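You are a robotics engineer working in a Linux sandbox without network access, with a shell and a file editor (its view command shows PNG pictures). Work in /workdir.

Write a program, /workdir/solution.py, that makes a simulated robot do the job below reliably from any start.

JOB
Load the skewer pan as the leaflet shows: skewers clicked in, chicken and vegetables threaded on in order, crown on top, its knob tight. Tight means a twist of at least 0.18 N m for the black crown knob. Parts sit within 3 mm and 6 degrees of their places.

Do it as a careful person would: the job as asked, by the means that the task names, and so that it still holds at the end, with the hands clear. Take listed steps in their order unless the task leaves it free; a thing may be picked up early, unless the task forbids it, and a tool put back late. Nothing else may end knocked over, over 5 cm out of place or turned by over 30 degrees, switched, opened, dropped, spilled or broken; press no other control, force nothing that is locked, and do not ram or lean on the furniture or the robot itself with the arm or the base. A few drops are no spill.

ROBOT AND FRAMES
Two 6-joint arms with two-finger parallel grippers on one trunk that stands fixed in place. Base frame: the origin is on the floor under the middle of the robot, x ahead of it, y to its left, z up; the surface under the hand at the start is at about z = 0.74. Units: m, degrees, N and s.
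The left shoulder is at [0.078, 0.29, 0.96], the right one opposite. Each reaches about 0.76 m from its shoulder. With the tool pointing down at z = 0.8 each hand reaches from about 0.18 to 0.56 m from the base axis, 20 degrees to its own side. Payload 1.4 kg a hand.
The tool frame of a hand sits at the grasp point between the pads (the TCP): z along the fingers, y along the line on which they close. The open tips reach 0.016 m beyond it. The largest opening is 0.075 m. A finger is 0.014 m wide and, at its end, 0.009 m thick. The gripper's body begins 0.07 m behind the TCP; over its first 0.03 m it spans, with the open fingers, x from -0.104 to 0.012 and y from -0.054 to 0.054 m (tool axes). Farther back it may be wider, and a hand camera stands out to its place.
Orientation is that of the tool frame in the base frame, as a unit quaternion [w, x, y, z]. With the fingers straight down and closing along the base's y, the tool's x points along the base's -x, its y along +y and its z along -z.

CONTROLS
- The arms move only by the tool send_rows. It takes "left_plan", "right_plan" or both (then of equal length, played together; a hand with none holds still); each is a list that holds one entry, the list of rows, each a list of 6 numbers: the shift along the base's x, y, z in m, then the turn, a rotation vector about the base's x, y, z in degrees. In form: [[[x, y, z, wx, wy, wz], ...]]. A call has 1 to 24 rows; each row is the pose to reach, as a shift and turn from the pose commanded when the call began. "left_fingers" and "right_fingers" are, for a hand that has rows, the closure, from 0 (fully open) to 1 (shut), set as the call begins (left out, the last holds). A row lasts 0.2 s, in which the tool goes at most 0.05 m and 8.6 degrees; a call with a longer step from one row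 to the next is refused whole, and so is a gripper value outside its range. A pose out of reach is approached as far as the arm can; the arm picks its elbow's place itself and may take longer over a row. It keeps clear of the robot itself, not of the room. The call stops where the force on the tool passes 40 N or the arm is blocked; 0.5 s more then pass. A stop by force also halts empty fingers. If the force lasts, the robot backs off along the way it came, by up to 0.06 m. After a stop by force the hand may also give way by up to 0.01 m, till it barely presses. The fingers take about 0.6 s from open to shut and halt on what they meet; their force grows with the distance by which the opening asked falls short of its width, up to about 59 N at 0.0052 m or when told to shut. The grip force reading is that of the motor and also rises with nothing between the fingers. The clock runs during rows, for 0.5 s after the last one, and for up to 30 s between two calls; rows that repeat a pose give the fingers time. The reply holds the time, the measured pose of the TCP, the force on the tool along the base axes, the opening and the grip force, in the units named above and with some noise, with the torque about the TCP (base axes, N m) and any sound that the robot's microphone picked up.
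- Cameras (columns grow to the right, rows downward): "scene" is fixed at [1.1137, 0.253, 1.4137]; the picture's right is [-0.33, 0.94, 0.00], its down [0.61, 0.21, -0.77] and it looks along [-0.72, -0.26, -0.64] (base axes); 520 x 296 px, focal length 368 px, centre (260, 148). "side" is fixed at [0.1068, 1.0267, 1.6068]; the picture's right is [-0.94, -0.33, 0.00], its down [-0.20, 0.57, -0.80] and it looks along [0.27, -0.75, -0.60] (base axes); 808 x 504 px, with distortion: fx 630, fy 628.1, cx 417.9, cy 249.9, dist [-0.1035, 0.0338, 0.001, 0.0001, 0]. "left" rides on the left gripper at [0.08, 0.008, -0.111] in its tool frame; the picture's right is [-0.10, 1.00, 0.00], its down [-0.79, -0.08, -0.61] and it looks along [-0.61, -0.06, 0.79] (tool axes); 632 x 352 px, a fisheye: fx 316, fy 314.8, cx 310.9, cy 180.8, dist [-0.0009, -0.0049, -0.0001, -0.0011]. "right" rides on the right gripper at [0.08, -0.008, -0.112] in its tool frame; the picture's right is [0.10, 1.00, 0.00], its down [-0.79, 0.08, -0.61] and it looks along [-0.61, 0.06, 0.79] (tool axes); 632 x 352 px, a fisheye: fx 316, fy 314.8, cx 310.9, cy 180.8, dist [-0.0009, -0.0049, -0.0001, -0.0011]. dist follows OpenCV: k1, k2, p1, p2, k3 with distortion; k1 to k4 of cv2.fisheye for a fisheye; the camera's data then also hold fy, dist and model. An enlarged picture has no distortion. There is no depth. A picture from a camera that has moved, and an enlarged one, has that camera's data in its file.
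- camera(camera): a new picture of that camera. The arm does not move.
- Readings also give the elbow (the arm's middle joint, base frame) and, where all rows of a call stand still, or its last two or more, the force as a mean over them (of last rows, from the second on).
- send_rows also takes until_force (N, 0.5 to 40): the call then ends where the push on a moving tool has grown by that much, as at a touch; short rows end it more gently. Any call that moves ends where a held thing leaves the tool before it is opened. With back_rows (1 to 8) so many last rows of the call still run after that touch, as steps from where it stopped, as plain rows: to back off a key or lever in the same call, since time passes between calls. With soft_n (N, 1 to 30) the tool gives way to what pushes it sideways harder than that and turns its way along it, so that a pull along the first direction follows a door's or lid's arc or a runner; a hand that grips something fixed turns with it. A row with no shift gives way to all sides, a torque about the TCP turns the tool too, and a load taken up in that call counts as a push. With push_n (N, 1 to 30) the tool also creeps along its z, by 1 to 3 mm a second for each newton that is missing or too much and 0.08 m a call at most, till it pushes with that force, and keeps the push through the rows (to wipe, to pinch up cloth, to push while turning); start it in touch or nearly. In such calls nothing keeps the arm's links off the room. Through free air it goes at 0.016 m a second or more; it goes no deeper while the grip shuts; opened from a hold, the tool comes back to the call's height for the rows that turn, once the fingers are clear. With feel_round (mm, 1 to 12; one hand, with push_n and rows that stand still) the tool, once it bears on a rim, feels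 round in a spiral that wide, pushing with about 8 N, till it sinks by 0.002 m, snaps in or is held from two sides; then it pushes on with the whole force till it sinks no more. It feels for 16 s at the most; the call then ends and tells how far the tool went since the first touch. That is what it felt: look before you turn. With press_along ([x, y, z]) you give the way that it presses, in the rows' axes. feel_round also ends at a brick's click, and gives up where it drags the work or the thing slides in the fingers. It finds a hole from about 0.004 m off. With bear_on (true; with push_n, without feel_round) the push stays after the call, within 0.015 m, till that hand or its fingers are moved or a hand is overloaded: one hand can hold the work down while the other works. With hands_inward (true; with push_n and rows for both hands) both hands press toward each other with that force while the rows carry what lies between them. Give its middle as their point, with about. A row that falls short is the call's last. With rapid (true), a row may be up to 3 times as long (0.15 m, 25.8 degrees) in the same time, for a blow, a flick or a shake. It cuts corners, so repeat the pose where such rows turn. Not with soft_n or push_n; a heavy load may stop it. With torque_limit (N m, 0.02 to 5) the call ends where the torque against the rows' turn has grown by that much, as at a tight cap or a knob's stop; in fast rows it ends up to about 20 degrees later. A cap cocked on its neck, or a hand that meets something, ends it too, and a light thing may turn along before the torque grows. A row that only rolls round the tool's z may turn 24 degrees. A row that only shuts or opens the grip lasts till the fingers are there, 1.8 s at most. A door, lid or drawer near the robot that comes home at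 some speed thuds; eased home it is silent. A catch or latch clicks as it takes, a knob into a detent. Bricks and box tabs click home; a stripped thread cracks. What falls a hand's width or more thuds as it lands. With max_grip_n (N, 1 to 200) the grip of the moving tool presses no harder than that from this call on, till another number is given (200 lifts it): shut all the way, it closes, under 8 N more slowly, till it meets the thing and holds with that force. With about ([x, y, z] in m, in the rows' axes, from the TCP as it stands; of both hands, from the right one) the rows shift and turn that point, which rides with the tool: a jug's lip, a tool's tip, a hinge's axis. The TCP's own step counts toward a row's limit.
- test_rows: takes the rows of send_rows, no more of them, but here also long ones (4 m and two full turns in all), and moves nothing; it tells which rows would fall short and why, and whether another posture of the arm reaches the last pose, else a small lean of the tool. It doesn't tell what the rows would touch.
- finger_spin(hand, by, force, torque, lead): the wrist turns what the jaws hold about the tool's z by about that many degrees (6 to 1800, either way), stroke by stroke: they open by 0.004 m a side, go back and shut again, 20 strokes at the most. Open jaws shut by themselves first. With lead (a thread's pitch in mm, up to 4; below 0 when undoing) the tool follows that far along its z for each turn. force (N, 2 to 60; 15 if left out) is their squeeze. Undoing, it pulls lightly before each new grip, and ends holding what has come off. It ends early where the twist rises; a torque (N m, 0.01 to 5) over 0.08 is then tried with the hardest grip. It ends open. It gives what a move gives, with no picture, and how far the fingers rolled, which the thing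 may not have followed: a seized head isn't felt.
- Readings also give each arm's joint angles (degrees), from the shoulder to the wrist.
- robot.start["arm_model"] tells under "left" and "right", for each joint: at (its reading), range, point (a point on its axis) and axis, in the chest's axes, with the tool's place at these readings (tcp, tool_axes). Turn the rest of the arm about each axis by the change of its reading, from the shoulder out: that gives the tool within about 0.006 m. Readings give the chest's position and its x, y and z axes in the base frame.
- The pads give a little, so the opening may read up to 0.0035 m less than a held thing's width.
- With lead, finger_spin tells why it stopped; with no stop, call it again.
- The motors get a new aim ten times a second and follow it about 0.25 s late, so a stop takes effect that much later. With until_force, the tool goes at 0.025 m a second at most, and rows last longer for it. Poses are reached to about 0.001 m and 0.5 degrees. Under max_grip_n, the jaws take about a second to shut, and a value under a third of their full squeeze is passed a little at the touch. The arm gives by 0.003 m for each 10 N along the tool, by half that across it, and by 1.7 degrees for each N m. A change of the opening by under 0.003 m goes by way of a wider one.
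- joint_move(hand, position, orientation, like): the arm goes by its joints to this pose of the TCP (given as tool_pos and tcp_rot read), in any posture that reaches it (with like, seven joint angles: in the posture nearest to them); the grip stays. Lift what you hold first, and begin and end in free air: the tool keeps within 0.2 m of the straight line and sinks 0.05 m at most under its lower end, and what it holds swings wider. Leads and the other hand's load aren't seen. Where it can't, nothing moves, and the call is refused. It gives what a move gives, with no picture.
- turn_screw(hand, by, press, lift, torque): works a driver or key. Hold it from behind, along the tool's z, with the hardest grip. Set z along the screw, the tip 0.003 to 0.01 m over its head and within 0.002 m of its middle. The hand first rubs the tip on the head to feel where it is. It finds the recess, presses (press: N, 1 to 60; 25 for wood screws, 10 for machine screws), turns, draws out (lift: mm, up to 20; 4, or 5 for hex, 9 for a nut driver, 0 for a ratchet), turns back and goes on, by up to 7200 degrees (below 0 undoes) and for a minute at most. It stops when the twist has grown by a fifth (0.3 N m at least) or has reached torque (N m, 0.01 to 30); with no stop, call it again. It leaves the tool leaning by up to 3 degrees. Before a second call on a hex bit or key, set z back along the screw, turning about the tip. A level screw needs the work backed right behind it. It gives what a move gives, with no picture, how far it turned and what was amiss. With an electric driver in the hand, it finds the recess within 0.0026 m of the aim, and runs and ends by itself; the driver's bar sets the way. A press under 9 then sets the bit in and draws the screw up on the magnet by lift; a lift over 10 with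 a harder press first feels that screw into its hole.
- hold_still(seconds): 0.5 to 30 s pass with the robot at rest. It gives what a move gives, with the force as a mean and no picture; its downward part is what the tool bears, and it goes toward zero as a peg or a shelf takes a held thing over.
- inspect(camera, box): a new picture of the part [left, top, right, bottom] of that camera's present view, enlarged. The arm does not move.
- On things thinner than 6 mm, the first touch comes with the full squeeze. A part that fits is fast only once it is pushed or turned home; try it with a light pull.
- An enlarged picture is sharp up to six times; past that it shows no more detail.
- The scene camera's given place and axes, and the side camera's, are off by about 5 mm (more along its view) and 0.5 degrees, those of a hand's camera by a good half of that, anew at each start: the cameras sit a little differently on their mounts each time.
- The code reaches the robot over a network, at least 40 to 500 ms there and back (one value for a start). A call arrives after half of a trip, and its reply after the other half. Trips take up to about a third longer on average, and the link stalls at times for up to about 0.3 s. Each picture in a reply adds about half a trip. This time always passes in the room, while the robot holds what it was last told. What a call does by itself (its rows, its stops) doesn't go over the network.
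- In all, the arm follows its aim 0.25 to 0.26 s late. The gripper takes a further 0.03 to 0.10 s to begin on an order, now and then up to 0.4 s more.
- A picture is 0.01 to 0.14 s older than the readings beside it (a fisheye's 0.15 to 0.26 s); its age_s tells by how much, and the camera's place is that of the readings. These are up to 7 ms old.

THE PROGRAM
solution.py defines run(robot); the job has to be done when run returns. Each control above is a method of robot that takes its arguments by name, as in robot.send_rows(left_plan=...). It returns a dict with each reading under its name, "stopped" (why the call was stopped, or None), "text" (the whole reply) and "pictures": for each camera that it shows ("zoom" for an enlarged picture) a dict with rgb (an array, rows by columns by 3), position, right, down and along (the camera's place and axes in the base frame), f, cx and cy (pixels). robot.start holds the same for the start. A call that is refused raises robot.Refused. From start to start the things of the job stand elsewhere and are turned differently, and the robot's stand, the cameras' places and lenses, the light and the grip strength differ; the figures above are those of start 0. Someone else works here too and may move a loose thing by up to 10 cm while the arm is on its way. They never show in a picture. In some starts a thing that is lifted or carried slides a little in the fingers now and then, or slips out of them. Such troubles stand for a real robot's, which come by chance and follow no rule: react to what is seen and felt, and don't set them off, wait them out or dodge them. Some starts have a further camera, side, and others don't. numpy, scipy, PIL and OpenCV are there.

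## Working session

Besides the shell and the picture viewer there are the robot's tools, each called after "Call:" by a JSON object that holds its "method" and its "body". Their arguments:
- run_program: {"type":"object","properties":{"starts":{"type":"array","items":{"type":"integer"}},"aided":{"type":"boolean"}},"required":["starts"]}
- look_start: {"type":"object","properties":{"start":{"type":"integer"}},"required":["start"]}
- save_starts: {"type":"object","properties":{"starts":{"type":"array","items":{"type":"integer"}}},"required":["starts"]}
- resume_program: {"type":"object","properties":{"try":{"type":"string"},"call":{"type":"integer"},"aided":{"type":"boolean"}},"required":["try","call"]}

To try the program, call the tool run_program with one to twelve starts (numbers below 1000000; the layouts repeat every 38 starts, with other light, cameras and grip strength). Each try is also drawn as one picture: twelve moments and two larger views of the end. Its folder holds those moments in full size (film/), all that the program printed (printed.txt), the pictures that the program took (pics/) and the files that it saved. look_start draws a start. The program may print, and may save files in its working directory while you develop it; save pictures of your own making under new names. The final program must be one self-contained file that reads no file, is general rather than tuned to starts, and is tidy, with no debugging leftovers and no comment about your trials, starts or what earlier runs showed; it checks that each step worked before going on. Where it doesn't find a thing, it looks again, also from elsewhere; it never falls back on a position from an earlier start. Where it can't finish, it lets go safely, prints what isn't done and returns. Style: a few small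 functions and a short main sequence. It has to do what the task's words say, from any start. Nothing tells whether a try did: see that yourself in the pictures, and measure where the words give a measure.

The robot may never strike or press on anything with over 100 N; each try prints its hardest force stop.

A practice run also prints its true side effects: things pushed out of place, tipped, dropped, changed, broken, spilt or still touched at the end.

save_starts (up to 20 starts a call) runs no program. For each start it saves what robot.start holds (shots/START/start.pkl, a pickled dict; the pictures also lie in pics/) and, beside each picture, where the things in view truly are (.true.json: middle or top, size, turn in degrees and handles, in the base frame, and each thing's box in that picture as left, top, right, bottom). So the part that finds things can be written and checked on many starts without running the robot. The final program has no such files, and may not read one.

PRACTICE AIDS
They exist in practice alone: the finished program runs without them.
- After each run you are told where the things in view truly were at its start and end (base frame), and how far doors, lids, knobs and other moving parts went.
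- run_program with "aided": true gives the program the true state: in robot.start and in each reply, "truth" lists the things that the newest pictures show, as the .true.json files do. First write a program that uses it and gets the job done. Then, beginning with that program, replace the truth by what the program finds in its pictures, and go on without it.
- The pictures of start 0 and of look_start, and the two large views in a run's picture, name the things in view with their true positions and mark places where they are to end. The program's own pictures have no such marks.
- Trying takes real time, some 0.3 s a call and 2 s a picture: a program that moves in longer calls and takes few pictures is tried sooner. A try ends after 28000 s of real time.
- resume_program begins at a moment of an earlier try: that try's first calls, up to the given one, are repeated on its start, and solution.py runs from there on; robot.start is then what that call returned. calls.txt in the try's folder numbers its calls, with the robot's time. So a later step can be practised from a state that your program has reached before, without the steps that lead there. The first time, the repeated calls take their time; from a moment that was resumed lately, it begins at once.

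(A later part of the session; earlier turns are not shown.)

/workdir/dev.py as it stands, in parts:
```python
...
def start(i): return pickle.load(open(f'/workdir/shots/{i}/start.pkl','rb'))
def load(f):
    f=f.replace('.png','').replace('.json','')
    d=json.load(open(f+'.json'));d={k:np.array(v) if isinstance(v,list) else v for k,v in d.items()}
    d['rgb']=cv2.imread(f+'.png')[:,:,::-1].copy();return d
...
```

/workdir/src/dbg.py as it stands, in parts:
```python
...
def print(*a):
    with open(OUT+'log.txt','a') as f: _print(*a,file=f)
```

```bash
cd /workdir && for s in 5 10; do grep -E "stroke|knob height|plan tight" runs/029_start$s/log.txt | cut -c1-170; done; grep -h REACH runs/029_start*/log.txt | cut -c1-150 | head -20; grep -c REACH runs/029_start*/log.txt
```

```text
plan tighten 60 [(15, 24)]
  knob height 6.4 pan -82.7 t 1449.0 p [ 488.2 -110.4  947.4] F [-16.4, -5.2, -5.9] gap 0.0505 []
  stroke [ 5.9 -1.3  2.7 -0.8 -0.5 -8.3] [ 13.1 210.2 114.4 108.1 108.6  83.1] t 1465.4 p [ 488.9 -106.2  926.8] F [-15.0, -8.2, 0.2] gap 0.0318 []
  knob height 6.1 pan -82.9 t 1473.4 p [ 489.1 -110.1  925.9] F [-15.7, -4.9, -4.6] gap 0.0474 []
  stroke [ 6.2  1.4  0.8  1.3 -5.5 -1.9] [ 13.1 210.2 114.4 108.1 108.6  83.1] t 1488.4 p [ 489.1 -106.0  927.1] F [-15.2, -7.5, 0.2] gap 0.0318 []
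  knob height 5.5 pan -83.0 t 1496.2 p [ 490.2 -109.3  924.1] F [-15.7, -6.2, -5.5] gap 0.0469 []
  stroke [ 2.2  0.6  0.2  0.1 -1.7 -0.1] [ 13.1 210.2 114.4 108.1 108.6  83.1] t 1511.2 p [ 488.9 -106.1  927.1] F [-13.6, -8.3, -0.4] gap 0.0313 []
  knob height 5.4 pan -83.1 t 1519.0 p [ 489.4 -109.7  924.2] F [-16.4, -6.0, -4.6] gap 0.0475 []
  stroke [ 3.1  2.8  3.1  3.6  1.0 -6.2] [ 13.1 210.2 114.4 108.1 108.6  83.1] t 1533.9 p [ 488.6 -105.9  926.9] F [-14.9, -7.6, 0.2] gap 0.0314 []
  knob height 5.2 pan -83.3 t 1541.6 p [ 489.3 -109.8  923.9] F [-15.0, -5.0, -5.2] gap 0.0473 []
  stroke [-0.4  5.4  2.4  1.3 -4.9 -0.6] [ 13.1 210.2 114.4 108.1 108.6  83.1] t 1556.7 p [ 488.1 -105.0  925.7] F [-14.2, -8.2, 0.0] gap 0.0314 []
  knob height 4.6 pan -83.2 t 1564.5 p [ 490.0 -109.8  922.6] F [-13.7, -4.9, -3.8] gap 0.0475 []
  stroke [ 1.9 -1.8  1.0  0.4 -2.2 -4.3] [ 13.1 210.2 114.4 108.1 108.6  83.1] t 1579.3 p [ 489.2 -106.4  925.9] F [-15.3, -7.3, 0.3] gap 0.0311 []
  knob height 4.5 pan -83.1 t 1587.1 p [ 490.3 -109.7  922.8] F [-14.8, -4.7, -4.4] gap 0.0473 []
  stroke [ 2.3  3.0  4.4  0.5  4.6 -1.8] [ 13.1 210.2 114.4 108.1 108.6  83.1] t 1602.3 p [ 488.5 -105.9  925.6] F [-14.0, -8.4, -0.6] gap 0.0313 []
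  knob height 4.0 pan -83.1 t 1610.0 p [ 490.3 -109.3  922.7] F [-15.8, -5.5, -4.7] gap 0.0471 []
  stroke [ 4.0 -2.4  1.5 -8.1 -8.3 -6.1] [ 13.1 210.2 114.4 108.1 108.6  83.1] t 1625.3 p [ 490.1 -106.9  924.3] F [-15.0, -7.8, -0.1] gap 0.0314 []
  knob height 3.9 pan -83.2 t 1633.1 p [ 490.2 -109.6  923.1] F [-15.1, -5.4, -4.5] gap 0.0469 []
  stroke [ 1.7 -1.2  2.2  0.4 -2.4 -1.7] [ 13.1 210.2 114.4 108.1 108.6  83.1] t 1648.2 p [ 489.7 -106.8  925.7] F [-14.7, -7.9, 0.7] gap 0.0309 []
  knob height 3.5 pan -83.2 t 1656.0 p [ 489.3 -110.1  921.3] F [-16.3, -5.3, -4.7] gap 0.0469 []
  stroke [ 6.3  4.5  0.1 -1.6 -4.5 -7.5] [ 13.1 210.2 114.4 108.1 108.6  83.1] t 1671.3 p [ 488.5 -106.0  924.5] F [-15.1, -7.8, -0.3] gap 0.0307 []
  knob height 3.2 pan -83.2 t 1679.1 p [ 489.8 -110.4  921.8] F [-15.8, -5.7, -4.5] gap 0.0468 []
  stroke [  3.4   6.1   1.6  -1.5   1.2 -12.0] [ 13.1 210.2 114.4 108.1 108.6  83.1] t 1694.4 p [ 488.3 -105.5  921.3] F [-16.2, -9.3, -1.0] gap 0.0307 []
  knob height 2.8 pan -83.2 t 1702.2 p [ 489.1 -108.9  921.3] F [-16.1, -5.0, -4.9] gap 0.0467 []
  stroke [ 1.7  3.1 -0.3 -6.1 -1.9  2.7] [ 13.1 210.2 114.4 108.1 108.6  83.1] t 1716.9 p [ 488.8 -106.3  922.5] F [-12.3, -6.6, 0.0] gap 0.0306 []
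  knob height 2.6 pan -83.2 t 1724.6 p [ 488.9 -109.1  921.3] F [-16.0, -4.9, -4.9] gap 0.0468 []
  stroke [ 1.6  0.9 -1.0 -4.4 -7.3 -1.7] [ 13.1 210.2 114.4 108.1 108.6  83.1] t 1739.7 p [ 488.6 -105.7  921.1] F [-7.4, -4.2, 1.3] gap 0.0308 []
  knob height 2.3 pan -83.1 t 1747.6 p [ 490.9 -108.2  920.9] F [-9.7, -2.8, -2.8] gap 0.0469 []
  stroke [ 0.2  6.5  2.3 -2.3  0.5 -7.8] [ 13.1 210.2 114.4 108.1 108.6  83.1] t 1763.0 p [ 490.2 -106.7  923.2] F [-12.0, -6.9, -0.4] gap 0.0311 []
  knob height 1.9 pan -83.2 t 1770.8 p [ 488.9 -108.9  920.4] F [-13.5, -4.5, -4.4] gap 0.0466 []
  stroke [ 5.3 -0.2  3.4  0.0 -2.2 -3.2] [ 13.1 210.2 114.4 108.1 108.6  83.1] t 1785.7 p [ 487.9 -105.1  922.1] F [-14.3, -7.7, 0.5] gap 0.031 []
  knob height 1.6 pan -83.2 t 1793.6 p [ 488.6 -109.9  919.9] F [-14.5, -5.4, -4.1] gap 0.0465 []
  stroke [ 6.9  1.7  2.4  4.2  5.0 -4.7] [ 13.1 210.2 114.4 108.1 108.6  83.1] t 1808.5 p [ 488.5 -105.8  922.2] F [-14.8, -7.6, 0.5] gap 0.031 []
  knob height 1.3 pan -83.3 t 1816.2 p [ 489.0 -108.6  918.9] F [-13.9, -4.7, -3.5] gap 0.0465 []
  stroke [ 3.4 -0.3 -0.9 -2.5 -2.1  2.8] [ 13.1 210.2 114.4 108.1 108.6  83.1] t 1831.5 p [ 488.3 -105.5  925.2] F [-13.6, -6.6, 0.6] gap 0.0305 []
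  knob height 0.9 pan -83.2 t 1839.2 p [ 489.5 -110.0  919.2] F [-13.7, -3.7, -3.4] gap 0.0467 []
  stroke [ 2.8  1.1 10.4 33.2] [ 13.1 210.2 114.4 108.1 108.6  83.1] t 1850.7 p [ 487.9 -107.3  919.5] F [-14.6, -7.7, -0.3] gap 0.0307 []
  knob height 0.5 pan -83.2 t 1857.5 p [ 488.3 -109.0  918.8] F [-15.3, -4.9, -3.7] gap 0.047 []
plan tighten 90 [(10, 14)]
  knob height 5.9 pan -103.2 t 1400.9 p [ 504.2 -194.3  949.8] F [-12.3, -3.9, -4.9] gap 0.0496 []
  stroke [ 4.6 -1.8 -5.1 -1.9 -5.4 -5.2 -0.9 -1.2 -9.8] [ 33.6 188.8 109.5 117.3  68.6  73.4] t 1420.3 p [ 500.9 -187.6  924.0] F [-1.8, -0.4, -0.2] gap 0.0308 []
  knob height 5.9 pan -103.5 t 1430.3 p [ 498.6 -193.7  923.5] F [5.0, 0.8, -1.5] gap 0.047 []
  stroke [-9.1 -8.9 -7.5  1.3 -0.0 -8.5 -2.8 -0.4 -3.3] [ 33.6 188.8 109.5 117.3  68.6  73.4] t 1448.5 p [ 501.6 -188.4  927.3] F [4.1, 0.9, -0.2] gap 0.0307 []
  knob height 5.6 pan -103.5 t 1458.1 p [ 498.2 -193.6  924.2] F [2.9, 0.4, -1.4] gap 0.0466 []
  stroke [ -9.9 -12.6  -0.2  -0.8   4.3  -3.5 -14.8  -5.0  -8.2] [ 33.6 188.8 109.5 117.3  68.6  73.4] t 1476.2 p [ 501.5 -188.7  924.1] F [5.6, 0.9, 0.0] gap 0.0306 []
  knob height 5.0 pan -103.5 t 1486.6 p [ 501.3 -192.7  923.6] F [13.0, 2.0, 0.9] gap 0.0468 []
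  stroke [ -3.2   3.8  -4.7  -4.9  -5.4 -10.3  -7.9  -9.7 -10.5] [ 33.6 188.8 109.5 117.3  68.6  73.4] t 1504.6 p [ 501.1 -189.4  922.9] F [-11.9, -3.0, -11.6] gap 0.0307
  knob height 4.6 pan -103.6 t 1514.2 p [ 499.7 -192.7  923.9] F [6.9, 1.2, -0.3] gap 0.0468 []
  stroke [-10.4 -12.0   0.6  -1.2  -3.7  -4.6 -11.0  -1.1  -5.5] [ 33.6 188.8 109.5 117.3  68.6  73.4] t 1532.5 p [ 502.0 -189.2  924.6] F [7.8, 1.9, -0.1] gap 0.031 []
  knob height 4.2 pan -103.6 t 1542.2 p [ 500.4 -193.3  923.4] F [8.3, 2.2, -0.3] gap 0.0469 []
  stroke [ -9.1  -6.2  -2.2  -2.1  -6.8  -9.6  -5.5 -15.6 -10.5] [ 33.6 188.8 109.5 117.3  68.6  73.4] t 1560.9 p [ 501.5 -188.1  923.4] F [4.7, 0.6, -0.4] gap 0.0309 []
  knob height 3.4 pan -103.6 t 1570.7 p [ 500.7 -192.2  922.2] F [7.7, 0.6, 0.2] gap 0.0468 []
  stroke [  2.6   1.8   0.4  -3.6  -4.6  -3.5 -11.9  -7.8 -10.6] [ 33.6 188.8 109.5 117.3  68.6  73.4] t 1588.9 p [ 501.4 -188.9  922.0] F [5.0, 1.7, 0.5] gap 0.0306 []
  knob height 3.1 pan -103.6 t 1598.5 p [ 502.1 -193.2  921.7] F [10.4, 2.5, 1.1] gap 0.0467 []
  stroke [  1.6   2.7  -3.1  -1.0  -2.1  -8.2 -10.3  -8.7 -11.0] [ 33.6 188.8 109.5 117.3  68.6  73.4] t 1616.9 p [ 501.4 -188.2  922.0] F [-1.4, -0.9, -0.3] gap 0.0308 [
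  knob height 2.5 pan -103.7 t 1626.8 p [ 501.9 -193.1  921.3] F [9.5, 3.1, 0.8] gap 0.0468 []
  stroke [-1.7 -8.2 -8.5 -2.2 -2.1 -0.3 -3.1 -0.5  2.3] [ 33.6 188.8 109.5 117.3  68.6  73.4] t 1645.2 p [ 501.3 -188.0  925.1] F [-10.6, -2.0, 1.4] gap 0.031 []
  knob height 2.1 pan -103.7 t 1654.8 p [ 500.4 -193.1  922.0] F [7.6, 1.7, 0.9] gap 0.0466 []
  stroke [ -5.5  -3.0  -4.1  -3.2  -3.5  -4.0  -5.0 -10.5 -11.1] [ 33.6 188.8 109.5 117.3  68.6  73.4] t 1673.1 p [ 501.6 -188.9  921.3] F [5.2, 2.0, 0.1] gap 0.0306 []
  knob height 1.6 pan -103.6 t 1682.8 p [ 499.4 -193.0  920.2] F [6.1, 1.4, -1.3] gap 0.0467 []
  stroke [ -7.7  -5.3  -4.9  -3.7  -3.0 -10.4 -10.5 -13.2 -12.5] [ 33.6 188.8 109.5 117.3  68.6  73.4] t 1701.2 p [ 501.8 -188.0  920.5] F [3.1, 0.4, -0.1] gap 0.0308 []
  knob height 1.2 pan -103.6 t 1711.0 p [ 499.6 -193.3  919.9] F [6.4, 0.8, -0.6] gap 0.0468 []
  stroke [-10.3  -8.1  -0.4  -2.9  -4.7   6.3  26.8] [ 33.6 188.8 109.5 117.3  68.6  73.4] t 1726.4 p [ 500.8 -189.1  922.4] F [-11.1, -2.9, 1.0] gap 0.031 []
  knob height 0.7 pan -103.6 t 1734.3 p [ 501.8 -193.0  918.9] F [11.2, 1.2, 0.5] gap 0.0466 []
  REACH [94.4 91.5 88.6 85.7 82.9 80.0 77.1 74.2 71.3 68.5 65.6 62.7 59.8 57.0 55.2 54.4 54.1 54.1] t 367.4 p [ 485.2 -227.6 1045.2] F [-11.9, -5.5, -
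  REACH [64.3 73.4 79.5 85.7 91.9 95.6 97.5 98.1 98.1] t 453.3 p [ 336.8 -131.3 1055.3] F [3.8, 6.1, 4.9] gap 0.016 ['right hand out of reach, approac
  REACH [57.6 63.2 68.7 74.2 79.7 85.2 88.5 90.1 90.7 90.7] t 655.7 p [ 415.2 -162.2 1050.9] F [7.9, 7.7, 4.8] gap 0.0207 ['right hand out of reach, a
  REACH [54.1 52.8 51.5 50.2 48.9 47.7 46.9 46.5 46.4 46.4] t 676.6 p [ 491.0 -184.8 1039.2] F [-8.5, -0.6, -5.7] gap 0.0207 ['right hand out of reach
  REACH [36.6 46.3 52.2 58.0 63.8 69.6 75.4 78.9 80.6 81.2 81.2] t 855.5 p [ 368.0 -141.0 1052.9] F [5.0, 8.2, 5.1] gap 0.0207 ['right hand out of rea
  REACH [58.3 58.3 58.3 60.5 60.5 60.6 60.6 60.7 60.7 60.8 60.8 60.9 60.9 61.0 61.1 61.1 61.1 61.1 61.1] t 124.1 p [ 480.9  273.1 1044.1] F [10.3, -5.
  REACH [58.0 56.6 55.2 53.9 52.5 51.1 50.3 49.9 49.8 49.8] t 149.8 p [ 458.6  143.8 1042.3] F [-12.5, 2.7, -7.5] gap 0.075 ['left hand out of reach, 
  REACH [48.4 53.9 60.4 66.9 73.4 79.9 83.7 85.7 86.3 86.3] t 934.1 p [ 365.4 -218.9 1050.6] F [6.8, 6.8, 3.1] gap 0.0723 ['right hand out of reach, a
  REACH [52.5 48.3 46.1 45.4 45.4] t 1736.8 p [ 502.0 -193.0  957.5] F [-14.3, -5.2, -5.2] gap 0.0466 ['right hand out of reach, approached as far as 
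  REACH [57.9 61.8 65.8 72.2 78.6 85.1 88.9 90.8 91.5 91.5] t 148.4 p [ 337.2  177.6 1051.5] F [3.2, -7.1, 2.6] gap 0.075 ['left hand out of reach, ap
  REACH [60.0 60.7 60.7] t 422.1 p [232.4 234.7 800.6] F [1.0, 0.4, 2.7] gap 0.0621 ["right hand out of reach, approached as far as the arm can: row 1
  REACH [59.0 57.4 55.8 54.2 51.1 46.8 41.0 35.7 33.1 32.2 32.2] t 437.2 p [245.0 267.1 926.3] F [-0.8, -6.1, 0.2] gap 0.0615 ["right hand out of reac
  REACH [85.4 86.0 86.1 86.3 86.4 86.5 86.7 86.8 86.8 86.8 86.8] t 1381.5 p [ 339.3 -197.5 1046.5] F [6.1, 6.3, 3.7] gap 0.0535 ['right hand out of re
  REACH [50.6 49.0 47.4 46.5 46.0 45.9 45.9] t 1393.1 p [ 491.2  -54.9 1050.6] F [-11.2, -1.7, -5.2] gap 0.0535 ['right hand out of reach, approached 
  REACH [38.3 42.9 45.7 48.5 51.4 54.2 57.0 59.8 62.6 65.4 68.2 71.1 73.9 76.7 79.5 82.3 85.1 88.0 88.0 88.0] t 1402.5 p [ 483.8  -73.1 1033.7] F [14.
  REACH [45.9 49.6 50.7 51.8 52.9 54.0 55.1 56.2 57.3 58.4 59.5 60.6 61.7 62.8 63.9 65.0 65.6 66.0 66.1 66.1] t 1422.5 p [ 402.3   -4.7 1005.5] F [8.6
  REACH [48.0 46.3 46.8 47.4 48.4 49.4 50.4 51.4 52.4 53.4 54.4 55.4 56.4 57.4 58.4 59.4 60.4 61.4 62.4 63.4 64.4 65.4 66.4 67.4] t 1467.2 p [ 463.0  
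  REACH [68.4 69.4 70.4 71.4 72.4 73.4 74.4 75.4 76.0 76.3 76.4 76.4] t 1468.2 p [ 462.0  -63.0 1032.7] F [12.8, 4.4, 6.1] gap 0.0536 ['right hand out
  REACH [64.0 67.6 71.2 77.7 84.2 90.7 94.6 96.5 97.2 97.2] t 1595.8 p [ 282.9  181.3 1052.0] F [3.8, -2.8, 2.5] gap 0.0625 ['left hand out of reach, 
  REACH [83.4 80.3 79.9 79.6 79.3 79.0 78.7 78.5 78.4 78.4 78.4] t 1876.7 p [ 394.1 -362.7 1050.8] F [-6.5, 0.0, -4.1] gap 0.0536 ['right hand out of 
runs/029_start1/log.txt:5
runs/029_start10/log.txt:4
runs/029_start11/log.txt:11
runs/029_start12/log.txt:9
runs/029_start13/log.txt:23
runs/029_start3/log.txt:1
runs/029_start4/log.txt:16
runs/029_start5/log.txt:3
runs/029_start6/log.txt:1
runs/029_start7/log.txt:4
runs/029_start8/log.txt:1
runs/029_start9/log.txt:9
```

```bash
cd /workdir && grep -h "SOUND.*out of reach" runs/029_start*/log.txt | sed 's/.*SOUND [0-9]* //' | cut -c1-330 | awk 'NR%6==0' | head -20; python - <<'E'
import pickle
s=pickle.load(open('shots/0/start.pkl','rb'))
print(s['arm_model']['right'])
E
```

```text
['left hand out of reach, approached as far as the arm can: row 17 (row 17: joint 4 at its end (1 is at the shoulder); short by 0.006 m and 2.0 degrees)']
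["right hand out of reach, approached as far as the arm can: row 8 (row 8: the arm can't take that pose from this posture; short by 0.016 m and 0.0 degrees)"]
['right hand out of reach, approached as far as the arm can: row 1 (row 1: joint 4 at its end (1 is at the shoulder); short by 0.007 m and 6.0 degrees)']
['right hand out of reach, approached as far as the arm can: row 7 (row 7: joint 4 at its end (1 is at the shoulder); short by 0.008 m and 1.0 degrees)']
["right hand out of reach, approached as far as the arm can: row 1 (row 1: the arm would meet the robot's body; short by 0.019 m and 2.0 degrees)"]
["right hand out of reach, approached as far as the arm can: row 1 (row 1: the arm would meet the robot's body; short by 0.018 m and 0.0 degrees)"]
["right hand out of reach, approached as far as the arm can: row 1 (row 1: the arm would meet the robot's body; short by 0.02 m and 4.0 degrees)"]
['right hand out of reach, approached as far as the arm can: row 3 (row 3: joint 4 at its end (1 is at the shoulder); short by 0.021 m and 1.0 degrees)']
["right hand out of reach, approached as far as the arm can: row 2 (row 2: the arm would meet the robot's body; short by 0.007 m and 0.0 degrees)"]
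['left hand out of reach, approached as far as the arm can: row 5 (row 5: joint 4 at its end (1 is at the shoulder); short by 0.01 m and 2.0 degrees)']
['right hand out of reach, approached as far as the arm can: row 18 (row 18: joint 4 at its end (1 is at the shoulder); short by 0.004 m and 2.0 degrees)']
['left hand out of reach, approached as far as the arm can: row 16 (row 16: joint 4 at its end (1 is at the shoulder); short by 0.004 m and 2.0 degrees)']
['right hand out of reach, approached as far as the arm can: row 6 (row 6: joint 4 at its end (1 is at the shoulder); short by 0.011 m and 0.0 degrees)']
['right hand out of reach, approached as far as the arm can: row 3 (row 3: joint 4 at its end (1 is at the shoulder); short by 0.018 m and 2.0 degrees)']Traceback (most recent call last):
  File "<stdin>", line 3, in <module>
KeyError: 'arm_model'
```

```bash
cd /workdir && grep -vE "peaks|tint|^  \[" runs/029_start1/log.txt | cut -c1-210 | sed -n 1,70p
```

```text
  votes [0.7 0.2 2.9] t 42.3 p [ 399.4  -95.3 1001.1] F [-9.6, -8.1, -5.5] gap 0.0752 []
PARTS 18 ['knob 0.60 t0 [ 541.0 -280.0]', 'squa 0.69 t6 19', 'carr 0.82 t5 7', 'crow 0.62 t0 18', 'skew 0.86 t0 39', 'skew 0.64 t0 9', 'bloc 0.59 t0 [319.0   3.0]', 'carr 0.79 t1 11', 'chic 0.88 t1 12', 'squa 0
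plan drag[-60.7 -34.8  -0.0] [(20, 30)]
  drag t 198.6 err [18.5 12.3 -1.1] [ 2.5 -4.2  0.6] F [17.6, 8.1, -4.5] gap 0.0114 []
  drag t 200.7 err [ 1.4  0.6 -1.3] [ 2.4 -4.3  0.3] F [12.7, 8.0, -6.7] gap 0.0114 []
STEP skewer 1 227.1
plan skewer [(10, -47)]
  grasp t 237.3 err [1.2 1.1 2.9] [-0.5 -0.3  0.3] F [-1.1, 1.1, 3.8] gap 0.0294 []
  lifted t 240.8 p [314.2 -65.9 891.0] F [-1.2, 1.0, -4.8] gap 0.0044 []
plan deliver [(11, -5)]
  hold t 248.2 off [ 1.3 -0.6 13.5] tilt [0.2 0.2] in hand [14.5  0.7 83.7] F [0.6, 1.2, 3.5] gap 0.0044
  hold t 250.2 off [-1.7 -0.7  4.6] tilt [0.6 0.2] in hand [14.5  0.7 83.8] F [9.7, 3.5, 0.1] gap 0.0044
  hold t 252.3 off [-1.9 -0.5  4.6] tilt [0.6 0.1] in hand [14.5  0.7 83.8] F [8.5, 3.7, -0.6] gap 0.0044
  hold t 254.3 off [-1.3 -0.0  3.6] tilt [0.4 0.0] in hand [14.5  0.7 83.9] F [10.5, 4.2, 0.0] gap 0.0044
  hold t 256.4 off [-1.2  0.2  4.1] tilt [ 0.3 -0.1] in hand [14.4  0.7 83.9] F [2.6, 0.0, -5.0] gap 0.0044
  hold t 259.3 off [ -0.2   0.3 -10.5] tilt [ 0.0 -0.1] in hand [14.4  0.7 83.9] F [0.3, -0.1, 3.1] gap 0.0044
   SOUND 149 ['heard: snap']
STEP skewer 2 266.3
plan skewer [(15, 49)]
  grasp t 274.9 err [10.2 11.0 15.5] [ 3.1 -2.2  0.2] F [0.6, -0.9, 7.9] gap 0.0305 []
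  grasp t 276.7 err [10.8 12.6 14.8] [ 3.7 -2.5 -0.3] F [3.9, 3.5, 10.9] gap 0.0305 []
  grasp t 278.6 err [11.0 12.8 14.9] [ 3.8 -2.4 -0.6] F [1.0, 1.4, 10.7] gap 0.0305 []
  lifted t 282.5 p [320.7 -13.8 899.7] F [-6.1, -9.1, -2.1] gap 0.0041 []
plan deliver [(20, 26)]
TROUBLE Looking again, as the right arm does not reach [ 0.5 -0.1  0.9]
  votes [3.0 0.0 0.2] t 326.8 p [ 333.2 -140.4 1000.5] F [-0.2, -2.4, 2.9] gap 0.0041 []
STEP skewer 2 326.8
TROUBLE Looking again, as the skewer cannot be brought to its socket
  votes [2.4 0.0 0.2] t 361.7 p [ 332.6 -142.5  998.8] F [8.2, 2.4, 3.9] gap 0.0041 []
STEP skewer 2 361.7
TROUBLE Looking again, as the skewer cannot be brought to its socket
   SOUND 197 ['right hand out of reach, approached as far as the arm can: row 16 (row 16: joint 4 at its end (1 is at the shoulder); short by 0.005 m and 2.0 degrees)']
  REACH [94.4 91.5 88.6 85.7 82.9 80.0 77.1 74.2 71.3 68.5 65.6 62.7 59.8 57.0 55.2 54.4 54.1 54.1] t 367.4 p [ 485.2 -227.6 1045.2] F [-11.9, -5.5, -8.9] gap 0.0041 ['right hand out of reach, approached as far
   SOUND 207 ['heard: thud', 'stopped in row 19 (right hand): the held thing left the tool; the commanded pose is now the measured one']
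TROUBLE Looking again, as the right arm was stopped: stopped in row 19 (right hand): the held thing left the tool; the commanded pose is now the measured one
  votes [3.0 0.1 0.3] t 430.0 p [ 331.5 -138.7  997.9] F [0.2, -1.3, 2.3] gap 0.016 []
   SOUND 237 ['right hand out of reach, approached as far as the arm can: row 3 (row 3: joint 4 at its end (1 is at the shoulder); short by 0.009 m and 1.0 degrees)']
  REACH [64.3 73.4 79.5 85.7 91.9 95.6 97.5 98.1 98.1] t 453.3 p [ 336.8 -131.3 1055.3] F [3.8, 6.1, 4.9] gap 0.016 ['right hand out of reach, approached as far as the arm can: row 3 (row 3: joint 4 at its end 
PARTS 17 ['boar 0.70 t0 [429.0 273.0]', 'knob 0.62 t0 [ 536.0 -276.0]', 'cour 0.86 t25 14', 'crow 0.82 t0 18', 'bloc 0.93 t1 [315.0 -25.0]', 'skew 0.85 t0 2', 'carr 0.93 t1 7', 'chic 0.83 t5 9', 'cour 0.80 t2 8
STEP skewer 2 483.2
plan skewer [(15, 52)]
  grasp t 571.6 err [ 2.0 -0.4 -0.3] [-0.4 -0.1  0.1] F [-0.2, 1.3, 3.5] gap 0.0299 []
  lifted t 575.0 p [319.4  24.2 888.2] F [0.3, 1.1, -4.7] gap 0.0046 []
plan deliver [(14, 26)]
  hold t 581.7 off [-3.4  4.0  9.7] tilt [1.9 0.6] in hand [21.8 -0.8 81.5] F [14.3, 7.3, 2.0] gap 0.0046
  hold t 584.1 off [-5.0  2.6  4.5] tilt [1.4 0.4] in hand [21.5 -0.6 82.1] F [15.3, 9.3, 2.7] gap 0.0046
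  hold t 586.5 off [-0.1  1.9  3.9] tilt [0.4 0.3] in hand [21.5 -0.6 82.6] F [14.4, 8.2, 1.8] gap 0.0046
  hold t 588.7 off [0.2 1.6 3.4] tilt [0.1 0.3] in hand [21.4 -0.6 83.0] F [15.9, 9.0, 1.3] gap 0.0046
  hold t 590.8 off [-2.0  0.6  2.0] tilt [0.2 0.1] in hand [21.3 -0.5 83.3] F [9.9, 5.9, 0.0] gap 0.0046
  hold t 593.6 off [ -1.3  -0.3 -11.6] tilt [-0.2 -0.1] in hand [21.2 -0.6 83.6] F [12.9, 7.0, 0.4] gap 0.0046
   SOUND 328 ['heard: snap']
STEP skewer 3 601.0
TROUBLE Looking again, as no skewer is found within reach
  votes [1.7 0.4 0.1] t 633.6 p [ 329.8 -142.4 1000.4] F [7.7, 3.0, 3.7] gap 0.0207 []
   SOUND 359 ['right hand out of reach, approached as far as the arm can: row 3 (row 3: joint 4 at its end (1 is at the shoulder); short by 0.008 m and 1.0 degrees)']
  REACH [57.6 63.2 68.7 74.2 79.7 85.2 88.5 90.1 90.7 90.7] t 655.7 p [ 415.2 -162.2 1050.9] F [7.9, 7.7, 4.8] gap 0.0207 ['right hand out of reach, approached as far as the arm can: row 3 (row 3: joint 4 at it
   SOUND 373 ['right hand out of reach, approached as far as the arm can: row 4 (row 4: joint 4 at its end (1 is at the shoulder); short by 0.007 m and 3.0 degrees)']
  REACH [54.1 52.8 51.5 50.2 48.9 47.7 46.9 46.5 46.4 46.4] t 676.6 p [ 491.0 -184.8 1039.2] F [-8.5, -0.6, -5.7] gap 0.0207 ['right hand out of reach, approached as far as the arm can: row 4 (row 4: joint 4 at
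PARTS 15 ['boar 0.70 t0 [429.0 273.0]', 'carr 0.87 t2 5', 'crow 0.77 t0 17', 'carr 0.81 t1 8', 'cour 0.59 t15 8', 'squa 0.84 t3 4', 'chic 0.87 t3 8', 'squa 0.76 t0 3', 'carr 0.80 t3 8', 'cour 0.74 t22 5', 'cour
STEP skewer 3 686.3
TROUBLE Looking again, as no skewer is found within reach
  votes [3.5 0.4 0.3] t 827.4 p [ 331.9 -141.5  998.3] F [1.2, -1.1, 4.1] gap 0.0207 []
   SOUND 486 ['right hand out of reach, approached as far as the arm can: row 7 (row 7: joint 4 at its end (1 is at the shoulder); short by 0.012 m and 2.0 degrees)']
  REACH [36.6 46.3 52.2 58.0 63.8 69.6 75.4 78.9 80.6 81.2 81.2] t 855.5 p [ 368.0 -141.0 1052.9] F [5.0, 8.2, 5.1] gap 0.0207 ['right hand out of reach, approached as far as the arm can: row 7 (row 7: joint 4 
PARTS 16 ['boar 0.70 t0 [429.0 273.0]', 'knob 0.61 t0 [ 538.0 -279.0]', 'squa 0.79 t2 9', 'bloc 0.91 t0 [318.0 -24.0]', 'crow 0.75 t0 17', 'carr 0.78 t4 4', 'carr 0.76 t3 7', 'carr 0.87 t3 10', 'chic 0.89 t5 12
STEP skewer 3 887.1
TROUBLE Looking again, as no skewer is found within reach
  votes [3.3 0.3 0.3] t 1003.0 p [ 332.1 -136.7  998.2] F [0.7, -2.5, 3.5] gap 0.0207 []
PARTS 16 ['boar 0.70 t0 [429.0 273.0]', 'carr 0.90 t3 4', 'cour 0.84 t25 12', 'bloc 0.68 t0 [317.0 -26.0]', 'crow 0.69 t0 16', 'knob 0.58 t0 [ 530.0 -276.0]', 'carr 0.89 t1 7', 'chic 0.87 t6 12', 'cour 0.81 t1 
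STEP skewer 3 1063.4
```

```bash
cd /workdir && grep -n -A12 "STEP skewer 2 266" runs/029_start1/log.txt | cut -c1-150; grep -n -B1 -A28 "STEP skewer 2" runs/029_start3/log.txt | cut -c1-170 | head -50; cat mont.py dev.py
```

```text
173:STEP skewer 2 266.3
174-plan skewer [(15, 49)]
175-  [107] skewer 0.92 [316.0 -20.8 772.5] [0.1 0.3 0.0]
176-  [108] skewer 0.96 [313.8 -20.9 771.1] [-0.1  0.5 -0.0]
177-  grasp t 274.9 err [10.2 11.0 15.5] [ 3.1 -2.2  0.2] F [0.6, -0.9, 7.9] gap 0.0305 []
178-  [109] skewer 0.98 [314.0 -19.8 770.8] [-0.0  0.5 -0.0]
179-  grasp t 276.7 err [10.8 12.6 14.8] [ 3.7 -2.5 -0.3] F [3.9, 3.5, 10.9] gap 0.0305 []
180-  [110] skewer 0.97 [313.4 -19.4 770.8] [0.2 0.6 0.0]
181-  grasp t 278.6 err [11.0 12.8 14.9] [ 3.8 -2.4 -0.6] F [1.0, 1.4, 10.7] gap 0.0305 []
182-  lifted t 282.5 p [320.7 -13.8 899.7] F [-6.1, -9.1, -2.1] gap 0.0041 []
183-plan deliver [(20, 26)]
184-  [111] skewer 0.41 [517.6 -82.3 812.9] [ -2.0   1.0 -21.9]
185-  [112] skewer 0.88 [524.9 -77.8 817.9] [ -0.9  -0.2 -21.9]
203-   SOUND 145 ['heard: snap']
204:STEP skewer 2 221.2
205-plan skewer [(25, 62)]
206-  [130] skewer 0.96 [285.7 -53.4 772.1] [0.1 0.2 0.0]
207-  [131] skewer 0.96 [287.5 -51.0 771.9] [-0.0  0.1  0.0]
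208-  grasp t 231.3 err [-3.0 -2.5  0.1] [-0.1  0.5  0.2] F [0.7, -1.2, 4.3] gap 0.0299 []
209-  lifted t 234.4 p [283.3 -57.8 885.2] F [1.4, 0.1, -4.6] gap 0.0047 []
210-plan deliver [(25, -4)]
211-  [132] skewer 0.60 [513.6 -76.6 811.7] [ -1.2  -0.2 -66.1]
212-  [133] pan 0.76 [455.0 -71.8 740.6] [  0.1  -0.2 -92.5]
213-  [134] skewer 0.57 [515.4 -74.3 802.0] [ -0.2  -0.3 -66.0]
214-  [135] pan 0.71 [454.7 -72.0 740.0] [  0.1  -0.1 -92.6]
215-  hold t 241.5 off [-1.2  0.4 13.5] tilt [-0.0  0.2] in hand [27.1 -0.8 74.5] F [12.5, 7.0, -0.4] gap 0.0047
216-  [136] skewer 0.59 [513.4 -75.6 793.1] [ -0.3   0.6 -66.1]
217-  [137] pan 0.85 [453.9 -71.7 739.6] [ -0.1  -0.0 -92.6]
218-  hold t 243.1 off [-2.5 -1.2  5.0] tilt [ 0.6 -0.2] in hand [27.1 -0.6 74.6] F [-0.4, 0.8, 3.7] gap 0.0047
219-  [138] skewer 0.66 [516.5 -74.6 792.7] [ -0.2   0.2 -65.7]
220-  [139] pan 0.89 [453.9 -70.7 739.8] [ -0.0   0.0 -92.7]
221-  hold t 244.8 off [ 0.6 -1.1  4.4] tilt [0.2 0.1] in hand [27.1 -0.6 74.9] F [-9.9, -7.1, -0.4] gap 0.0047
222-  [140] skewer 0.33 [516.2 -74.0 775.6] [  1.5   1.2 -65.7]
223-  [141] skewer 0.29 [515.3 -75.8 774.8] [ -0.3   0.3 -65.7]
224-  [142] skewer 0.26 [520.7 -74.1 771.4] [  6.0  -5.6 -65.8]
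225-  [143] skewer 0.31 [501.5 -75.4 772.3] [ -4.2   7.2 -65.5]
226-  [144] skewer 0.21 [536.3 -76.3 779.5] [  8.7 -14.7 -65.3]
227-  [145] skewer 0.23 [493.9 -73.9 776.4] [ -7.7  16.0 -64.9]
228-  [146] skewer 0.25 [544.9 -76.6 782.1] [ 13.9 -23.5 -64.7]
229-  [147] skewer 0.25 [487.8 -74.2 784.2] [-12.6  23.3 -64.3]
230-TROUBLE Looking again, as the skewer is not seen in the fingers
231-  peaks pan []
232-  peaks pan [([0.46, -0.07], 0.48), ([0.11, -0.1], 0.18)]
--
240-  votes [2.2 0.1 0.3] t 279.3 p [ 323.5 -137.1 1002.2] F [7.0, 2.0, 3.3] gap 0.0047 []
241:STEP skewer 2 279.3
242-plan deliver [(25, -4)]
243-  [154] skewer 0.58 [515.7 -76.3 816.0] [ -0.8  -0.7 -66.2]
244-  [155] pan 0.68 [455.3 -71.6 739.9] [  0.0  -0.2 -92.6]
245-  [156] skewer 0.67 [515.9 -75.9 800.4] [ -0.8   0.4 -66.5]
246-  [157] pan 0.80 [456.7 -71.7 740.5] [  0.2  -0.2 -92.5]
247-  hold t 285.6 off [-2.5 -1.6 11.1] tilt [0.9 0.3] in hand [26.9 -0.1 74.8] F [0.8, 1.5, 4.0] gap 0.0047
248-  [158] skewer 0.60 [515.1 -76.1 793.6] [ -0.4   0.5 -66.5]
249-  [159] pan 0.89 [455.2 -71.2 740.0] [ -0.1  -0.1 -92.6]
250-  hold t 287.7 off [-2.1 -2.3  5.2] tilt [ 0.6 -0.0] in hand [26.8  0.1 74.6] F [10.8, 7.1, -0.1] gap 0.0047
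251-  [160] skewer 0.58 [519.5 -71.6 798.3] [ -0.4  -0.8 -66.2]
252-  [161] pan 0.83 [454.8 -69.5 740.1] [  0.0   0.1 -92.7]
253-  hold t 289.2 off [2.7 0.9 9.8] tilt [-0.5  0.9] in hand [26.9  0.1 74.8] F [0.7, 0.0, -4.6] gap 0.0047
254-  [162] skewer 0.63 [516.3 -74.5 795.4] [  0.1   0.2 -66.2]
255-  [163] pan 0.86 [456.1 -71.5 740.2] [  0.0   0.0 -92.9]
256-  hold t 290.6 off [-1.7  0.3  6.8] tilt [ 0.2 -0.2] in hand [26.8  0.1 74.7] F [8.7, 5.9, -0.5] gap 0.0047
257-  [164] skewer 0.67 [519.5 -72.7 794.8] [  0.7   0.1 -66.1]
258-  [165] pan 0.87 [454.1 -70.8 739.0] [ -0.2  -0.0 -92.7]
import sys,cv2,numpy as np
def mont(ims,cols,out,scale=1.0,labels=None):
    ims=[cv2.imread(i) if isinstance(i,str) else i for i in ims]
    ims=[cv2.resize(i,None,fx=scale,fy=scale,interpolation=cv2.INTER_AREA if scale<1 else cv2.INTER_CUBIC) for i in ims]
    h=max(i.shape[0] for i in ims);w=max(i.shape[1] for i in ims)
    rows=-(-len(ims)//cols)
    M=np.zeros((rows*h,cols*w,3),np.uint8)
    for k,i in enumerate(ims):
        i=i.copy()
        if labels: cv2.putText(i,str(labels[k]),(4,16),0,0.5,(0,255,255),1,cv2.LINE_AA)
        M[k//cols*h:k//cols*h+i.shape[0],k%cols*w:k%cols*w+i.shape[1]]=i
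    cv2.imwrite(out,M)
if __name__=='__main__':
    fs=sys.argv[4:]
    mont(fs,int(sys.argv[2]),sys.argv[1],float(sys.argv[3]),[f.split('/')[-1][:-4] for f in fs])
import pickle,json,glob,sys,os,types
for f in sorted(glob.glob('/workdir/src/[a-z]_*.py'))+['/workdir/src/dbg.py']: exec(compile(open(f).read(),f,'exec'))
from mont import mont
OUT='/workdir/pics/'
np.set_printoptions(suppress=True,linewidth=200,precision=2,floatmode='fixed')
def truth(i):
    T={}
    for f in glob.glob(f'/workdir/shots/{i}/pics/*.true.json'):
        for t in json.load(open(f))['things']: T[(t['name'],tuple(t['centre']))]=t
    return list(T.values())
def start(i): return pickle.load(open(f'/workdir/shots/{i}/start.pkl','rb'))
def load(f):
    f=f.replace('.png','').replace('.json','')
    d=json.load(open(f+'.json'));d={k:np.array(v) if isinstance(v,list) else v for k,v in d.items()}
    d['rgb']=cv2.imread(f+'.png')[:,:,::-1].copy();return d
_M=pickle.load(open('/workdir/runs/012_start30/cal.pkl','rb'))[4:6]
def mkarm(side,i=0):
    st=start(i);st['arm_model'],st['chest position']=_M
    return Arm(types.SimpleNamespace(start=st),side)
def views(run):
    """Logged views of a run as View objects (needs the calls' pictures in order)."""
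    log=pickle.load(open(f'/workdir/runs/{run}/views.pkl','rb'))
    files=[f for f in sorted(glob.glob(f'/workdir/runs/{run}/pics/*.png'),key=lambda f:int(os.path.basename(f).split('_')[0])) if not os.path.basename(f).startswith('000') and 'scene' not in f and 'side' not in f]
    files=files[-len(log):] if len(files)>len(log) else files
    out=[]
    for l,f in zip(log,files):
        v=View(load(f),l['pos'],l['axes']);v.log=l;v.file=f;pos,rot=l['tool']
        body = np.array([[x, y, z] for x in (-0.06, 0.014) for y in (-0.055, 0.055) for z in (-0.064, -0.1)])
        for corners in finger(1, l['gap']), finger(-1, l['gap']), body: v.hide(corners @ rot.T + pos)
        out.append(v)
    return out
def ortho(v,c,half,n=400):
    g=np.mgrid[half:-half:n*1j,half:-half:n*1j].transpose(1,2,0)
    return sample(v.rgb,v.pixels(c+np.concatenate([g,0*g[...,:1]],-1)))
def mkjob(i):
    st=start(i);st['arm_model'],st['chest position']=_M;T=truth(i)
    sk=sorted([t for t in T if 'steel' in t['name']],key=lambda t:-t['centre'][1])
    st['truth']=[t for t in T if 'steel' not in t['name']]+sk
    robot=types.SimpleNamespace(start=st);job=Job(robot);job.parts=true_parts(robot)
    c,yaw=pan_truth({'truth':[t for t in T if t['name']=='skewer pan']})
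    for A in job.left,job.right: A.state[15:]=[*c[:2],yaw]
    return job
print=_print
def runjob(run,n=1):
    d=pickle.load(open(f'/workdir/runs/{run}/survey{n}.pkl','rb'));i=int(run.split('start')[1])%38
    st=start(i);st['arm_model'],st['chest position']=_M;job=Job(types.SimpleNamespace(start=st))
    job.parts=[Part(*p[:3]) for p in d['parts']];job.left.state,job.right.state=d['states']
    job.places=[job.pan()[0][:2]]+[p.pos[:2] for p in job.parts];return job
def drawjob(job,extra=[]):
    im=np.full((400,640,3),90,np.uint8);px=lambda p:(int(320-p[1]*500),int(440-p[0]*500))
    for b in job.loose('board'): [cv2.circle(im,px(p),1,(255,255,255),-1) for p in board_shape(0)[:,0]@b.rot.T+b.pos]
    for c in job.columns(): cv2.circle(im,px(c),int(c[3]*500),(0,255,255),1)
    for c in extra: cv2.circle(im,px(c),int(c[3]*500) if len(c)>3 else 4,(255,0,255),1)
    return im
_trace=trace
def trace(*a): pass
def trace_tint(*a): pass
def trace_peaks(*a): pass
```

```bash
cd /workdir && python mont.py pics/m.png 3 0.66 runs/029_start1/t10[789]_*.jpg runs/029_start3/t13[48]_*.jpg runs/029_start3/t140_*.jpg
```

```text
(no output)
```

View /workdir/pics/m.png

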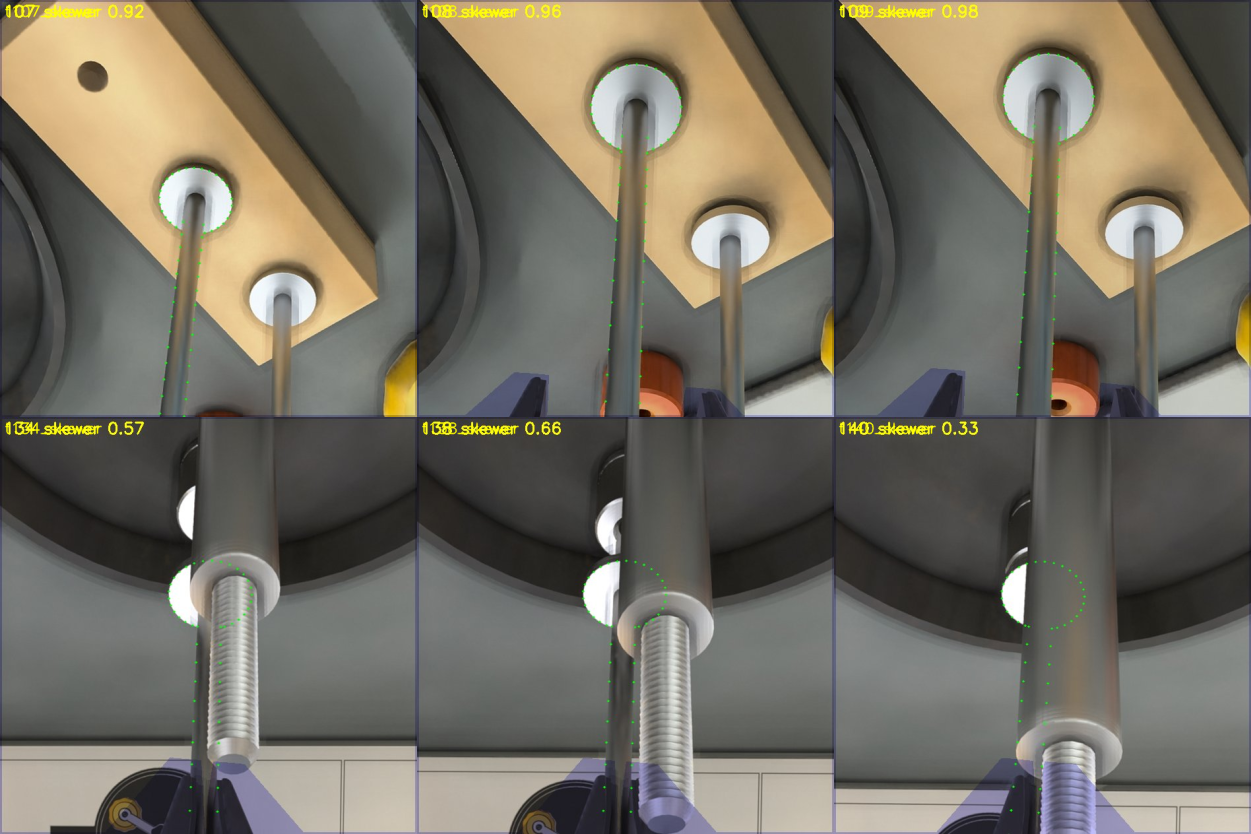

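```bash
cd /workdir && cat > ctx.sh <<'E'
#!/bin/bash
# ctx.sh run_start nth-trouble before [width]: log lines before the nth trouble, without search noise
f=/workdir/runs/$1/log.txt
n=$(grep -n "TROUB" $f | sed -n ${2}p | cut -d: -f1)
head -n $n $f | grep -vE "peaks|tint|REACH|out of reach" | tail -n ${3:-20} | cut -c1-${4:-160}
E
chmod +x ctx.sh; ./ctx.sh 029_start13 1 12; echo; ./ctx.sh 029_start11 1 12; echo;  ./ctx.sh 029_start12 1 12; echo; ./ctx.sh 029_start4 1 34
```

```text
  seated True 0.82 [-1.0 -0.4  0.2] t 271.5 p [ 457.0 -189.0  818.7] F [-2.9, -0.4, -0.2] gap 0.0583 []
STEP squash on skewer 2 274.5
plan squash [(40, 158)]
  [152] squash 0.87 [224.0 120.9 743.4] [ 0.9 -0.6  0.0]
  [153] face 0.77 [224.0 120.9 743.3] [ 0.9 -0.1  0.0]
  [154] squash 0.87 [223.1 121.4 742.9] [ 1.0 -0.2  0.0]
  [155] face 0.84 [223.3 121.2 742.9] [0.6 0.4 0.0]
  [156] squash 0.87 [222.4 121.8 743.0] [0.9 0.0 0.0]
  [157] face 0.88 [222.6 121.6 743.0] [0.7 0.4 0.0]
  [158] squash 0.86 [222.2 122.1 743.0] [1.0 0.1 0.0]
  [159] face 0.88 [222.6 122.0 743.0] [0.8 0.5 0.0]
TROUBLE Looking again, as the fingers have missed the squash

plan chicken [(40, 131)]
  [220] chicken 0.75 [224.0 234.3 746.9] [ 2.6  1.0 -0.0]
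  [221] face 0.92 [224.0 234.7 747.5] [ 1.5  0.9 -0.0]
  [222] chicken 0.73 [221.9 235.1 747.5] [ 2.1  1.3 -0.0]
  [223] face 0.94 [222.0 235.5 748.2] [ 1.4  1.2 -0.0]
  [224] chicken 0.74 [220.9 236.0 747.3] [ 2.0  1.7 -0.0]
  [225] face 0.96 [221.0 236.5 747.9] [ 1.4  1.5 -0.0]
  grasp t 424.1 err [10.9 13.3 35.8] [ 3.9 -1.5 -0.2] F [-2.5, -7.5, 2.4] gap 0.0621 []
  [226] chicken 0.78 [220.0 236.1 746.5] [ 2.2  2.0 -0.0]
  [227] face 0.98 [220.2 236.6 747.1] [ 1.8  1.7 -0.0]
  grasp t 426.9 err [10.0 13.9 34.0] [ 3.7 -1.5 -0.3] F [-2.7, -8.2, 3.0] gap 0.0621 []
TROUBLE Looking again, as the fingers have missed the chicken

  [135] courgette 0.61 [349.4  93.9 751.5] [-54.0  -0.3   0.1]
  [136] face 1.00 [349.5  95.2 752.5] [-53.7  -0.1   0.2]
  [137] courgette 0.40 [351.0  99.0 755.0] [-51.8  -0.2   0.1]
  [138] face 0.79 [351.0  99.1 755.0] [-48.8  -2.3  -0.9]
  grasp t 365.9 err [-3.7 -5.3  0.8] [-0.4  0.2 -0.3] F [3.0, 2.6, 5.8] gap 0.0684 []
  [139] courgette 0.56 [349.6  95.6 753.3] [-50.9  -1.9  -0.7]
  [140] face 1.00 [349.6  95.3 753.0] [-52.8  -0.5   0.1]
  grasp t 367.9 err [0.6 2.1 5.0] [-0.3  0.0  0.2] F [-7.3, -12.4, 1.0] gap 0.0683 []
  [141] courgette 0.63 [348.2  94.7 753.4] [-52.2  -0.3   0.1]
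  [142] face 1.00 [348.2  94.6 753.3] [-52.1  -0.2   0.2]
  grasp t 370.5 err [3.1 2.3 3.9] [ 0.6 -0.6  0.0] F [7.1, 13.2, -1.4] gap 0.0683 []
TROUBLE Looking again, as the fingers have missed the courgette

  [137] courgette 0.75 [498.8 167.5 741.5] [ 1.2 -0.2 -0.7]
  [138] face 0.88 [498.6 167.1 741.6] [ 1.0 -0.2 -0.7]
  grasp t 234.9 err [-0.9 -2.9 -4.3] [-0.4  1.3 -0.2] F [-0.7, -1.8, 5.8] gap 0.0675 []
  [139] courgette 0.75 [499.3 167.0 742.8] [ 1.3 -0.2 -0.7]
  [140] face 0.90 [499.1 166.7 743.0] [ 1.1 -0.2 -0.7]
  grasp t 236.5 err [ 1.0 -1.2 -3.4] [ 0.0  0.4 -0.1] F [13.2, 12.2, -2.8] gap 0.0675 []
  lifted t 242.5 p [498.4 163.0 798.1] F [-3.7, -2.8, -5.4] gap 0.0416 []
plan deliver [(39, 12)]
  [141] courgette 0.99 [ 410.5 -226.7  924.1] [  0.5   0.5 -50.2]
  [142] face 0.85 [ 410.5 -226.9  924.2] [  0.4   0.2 -50.2]
  [143] pan 0.58 [ 450.7 -179.2  740.4] [  0.1   0.1 -98.1]
  [144] courgette 0.98 [ 411.6 -228.0  911.7] [ -0.2   0.6 -49.9]
  [145] face 0.84 [ 411.5 -227.7  911.8] [ -0.2   0.7 -49.9]
  [146] pan 0.76 [ 452.1 -179.0  742.2] [  0.3  -0.1 -98.2]
  hold t 250.3 off [-1.1  0.6 12.2] tilt [1.0 0.1] in hand [ 7.0 -0.5 15.6] F [-0.8, 1.8, 3.8] gap 0.0416
  [147] courgette 0.98 [ 410.6 -229.0  905.4] [  0.2  -0.2 -49.9]
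  [148] face 0.87 [ 410.5 -228.8  905.5] [  0.1  -0.1 -49.9]
  [149] pan 0.74 [ 449.1 -178.5  739.7] [ -0.0   0.1 -98.0]
  hold t 252.8 off [-0.6 -1.1  8.2] tilt [-0.3  0.0] in hand [ 7.2 -0.5 15.3] F [7.6, 1.4, 1.4] gap 0.0416
  [150] courgette 0.95 [ 412.2 -228.6  874.9] [  0.3  -0.2 -50.1]
  [151] face 0.85 [ 412.1 -228.3  875.0] [  0.1  -0.2 -50.1]
  [152] pan 0.72 [ 449.8 -179.8  740.0] [ -0.1  -0.1 -97.9]
  hold t 256.5 off [  0.6   0.2 -22.6] tilt [-0.2 -0.1] in hand [ 7.4 -0.5 15.1] F [0.9, -2.8, 5.3] gap 0.0416
  drop 0.026 t 256.5 p [ 408.3 -228.1  891.2] F [0.9, -2.8, 5.3] gap 0.0416 []
  [153] courgette 0.91 [ 411.7 -228.1  773.1] [ 0.3 -0.4  0.0]
  [154] face 0.80 [ 411.6 -228.2  773.3] [ 0.3 -0.5  0.0]
  seated True 0.85 [-0.1 -0.0  0.8] t 262.7 p [ 408.1 -228.2  817.8] F [1.7, -1.6, 2.8] gap 0.0573 []
STEP squash on skewer 2 265.6
plan squash [(-10, 19)]
  [155] squash 0.44 [178.9 -32.0 741.9] [-0.2  5.2  0.0]
  [156] face 0.51 [178.8 -31.9 742.2] [-0.1  4.0  0.0]
  grasp t 276.1 err [9.7 0.0 6.9] [ 0.9 -1.0 -0.4] F [-0.2, -0.2, 3.8] gap 0.0725 []
   SOUND 191 ['stopped in row 1 (right hand): the held thing left the tool; the commanded pose is now the measured one']
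TROUBLE Looking again, as the right arm was stopped: stopped in row 1 (right hand): the held thing left the tool; the commanded pose is now the measured one
```

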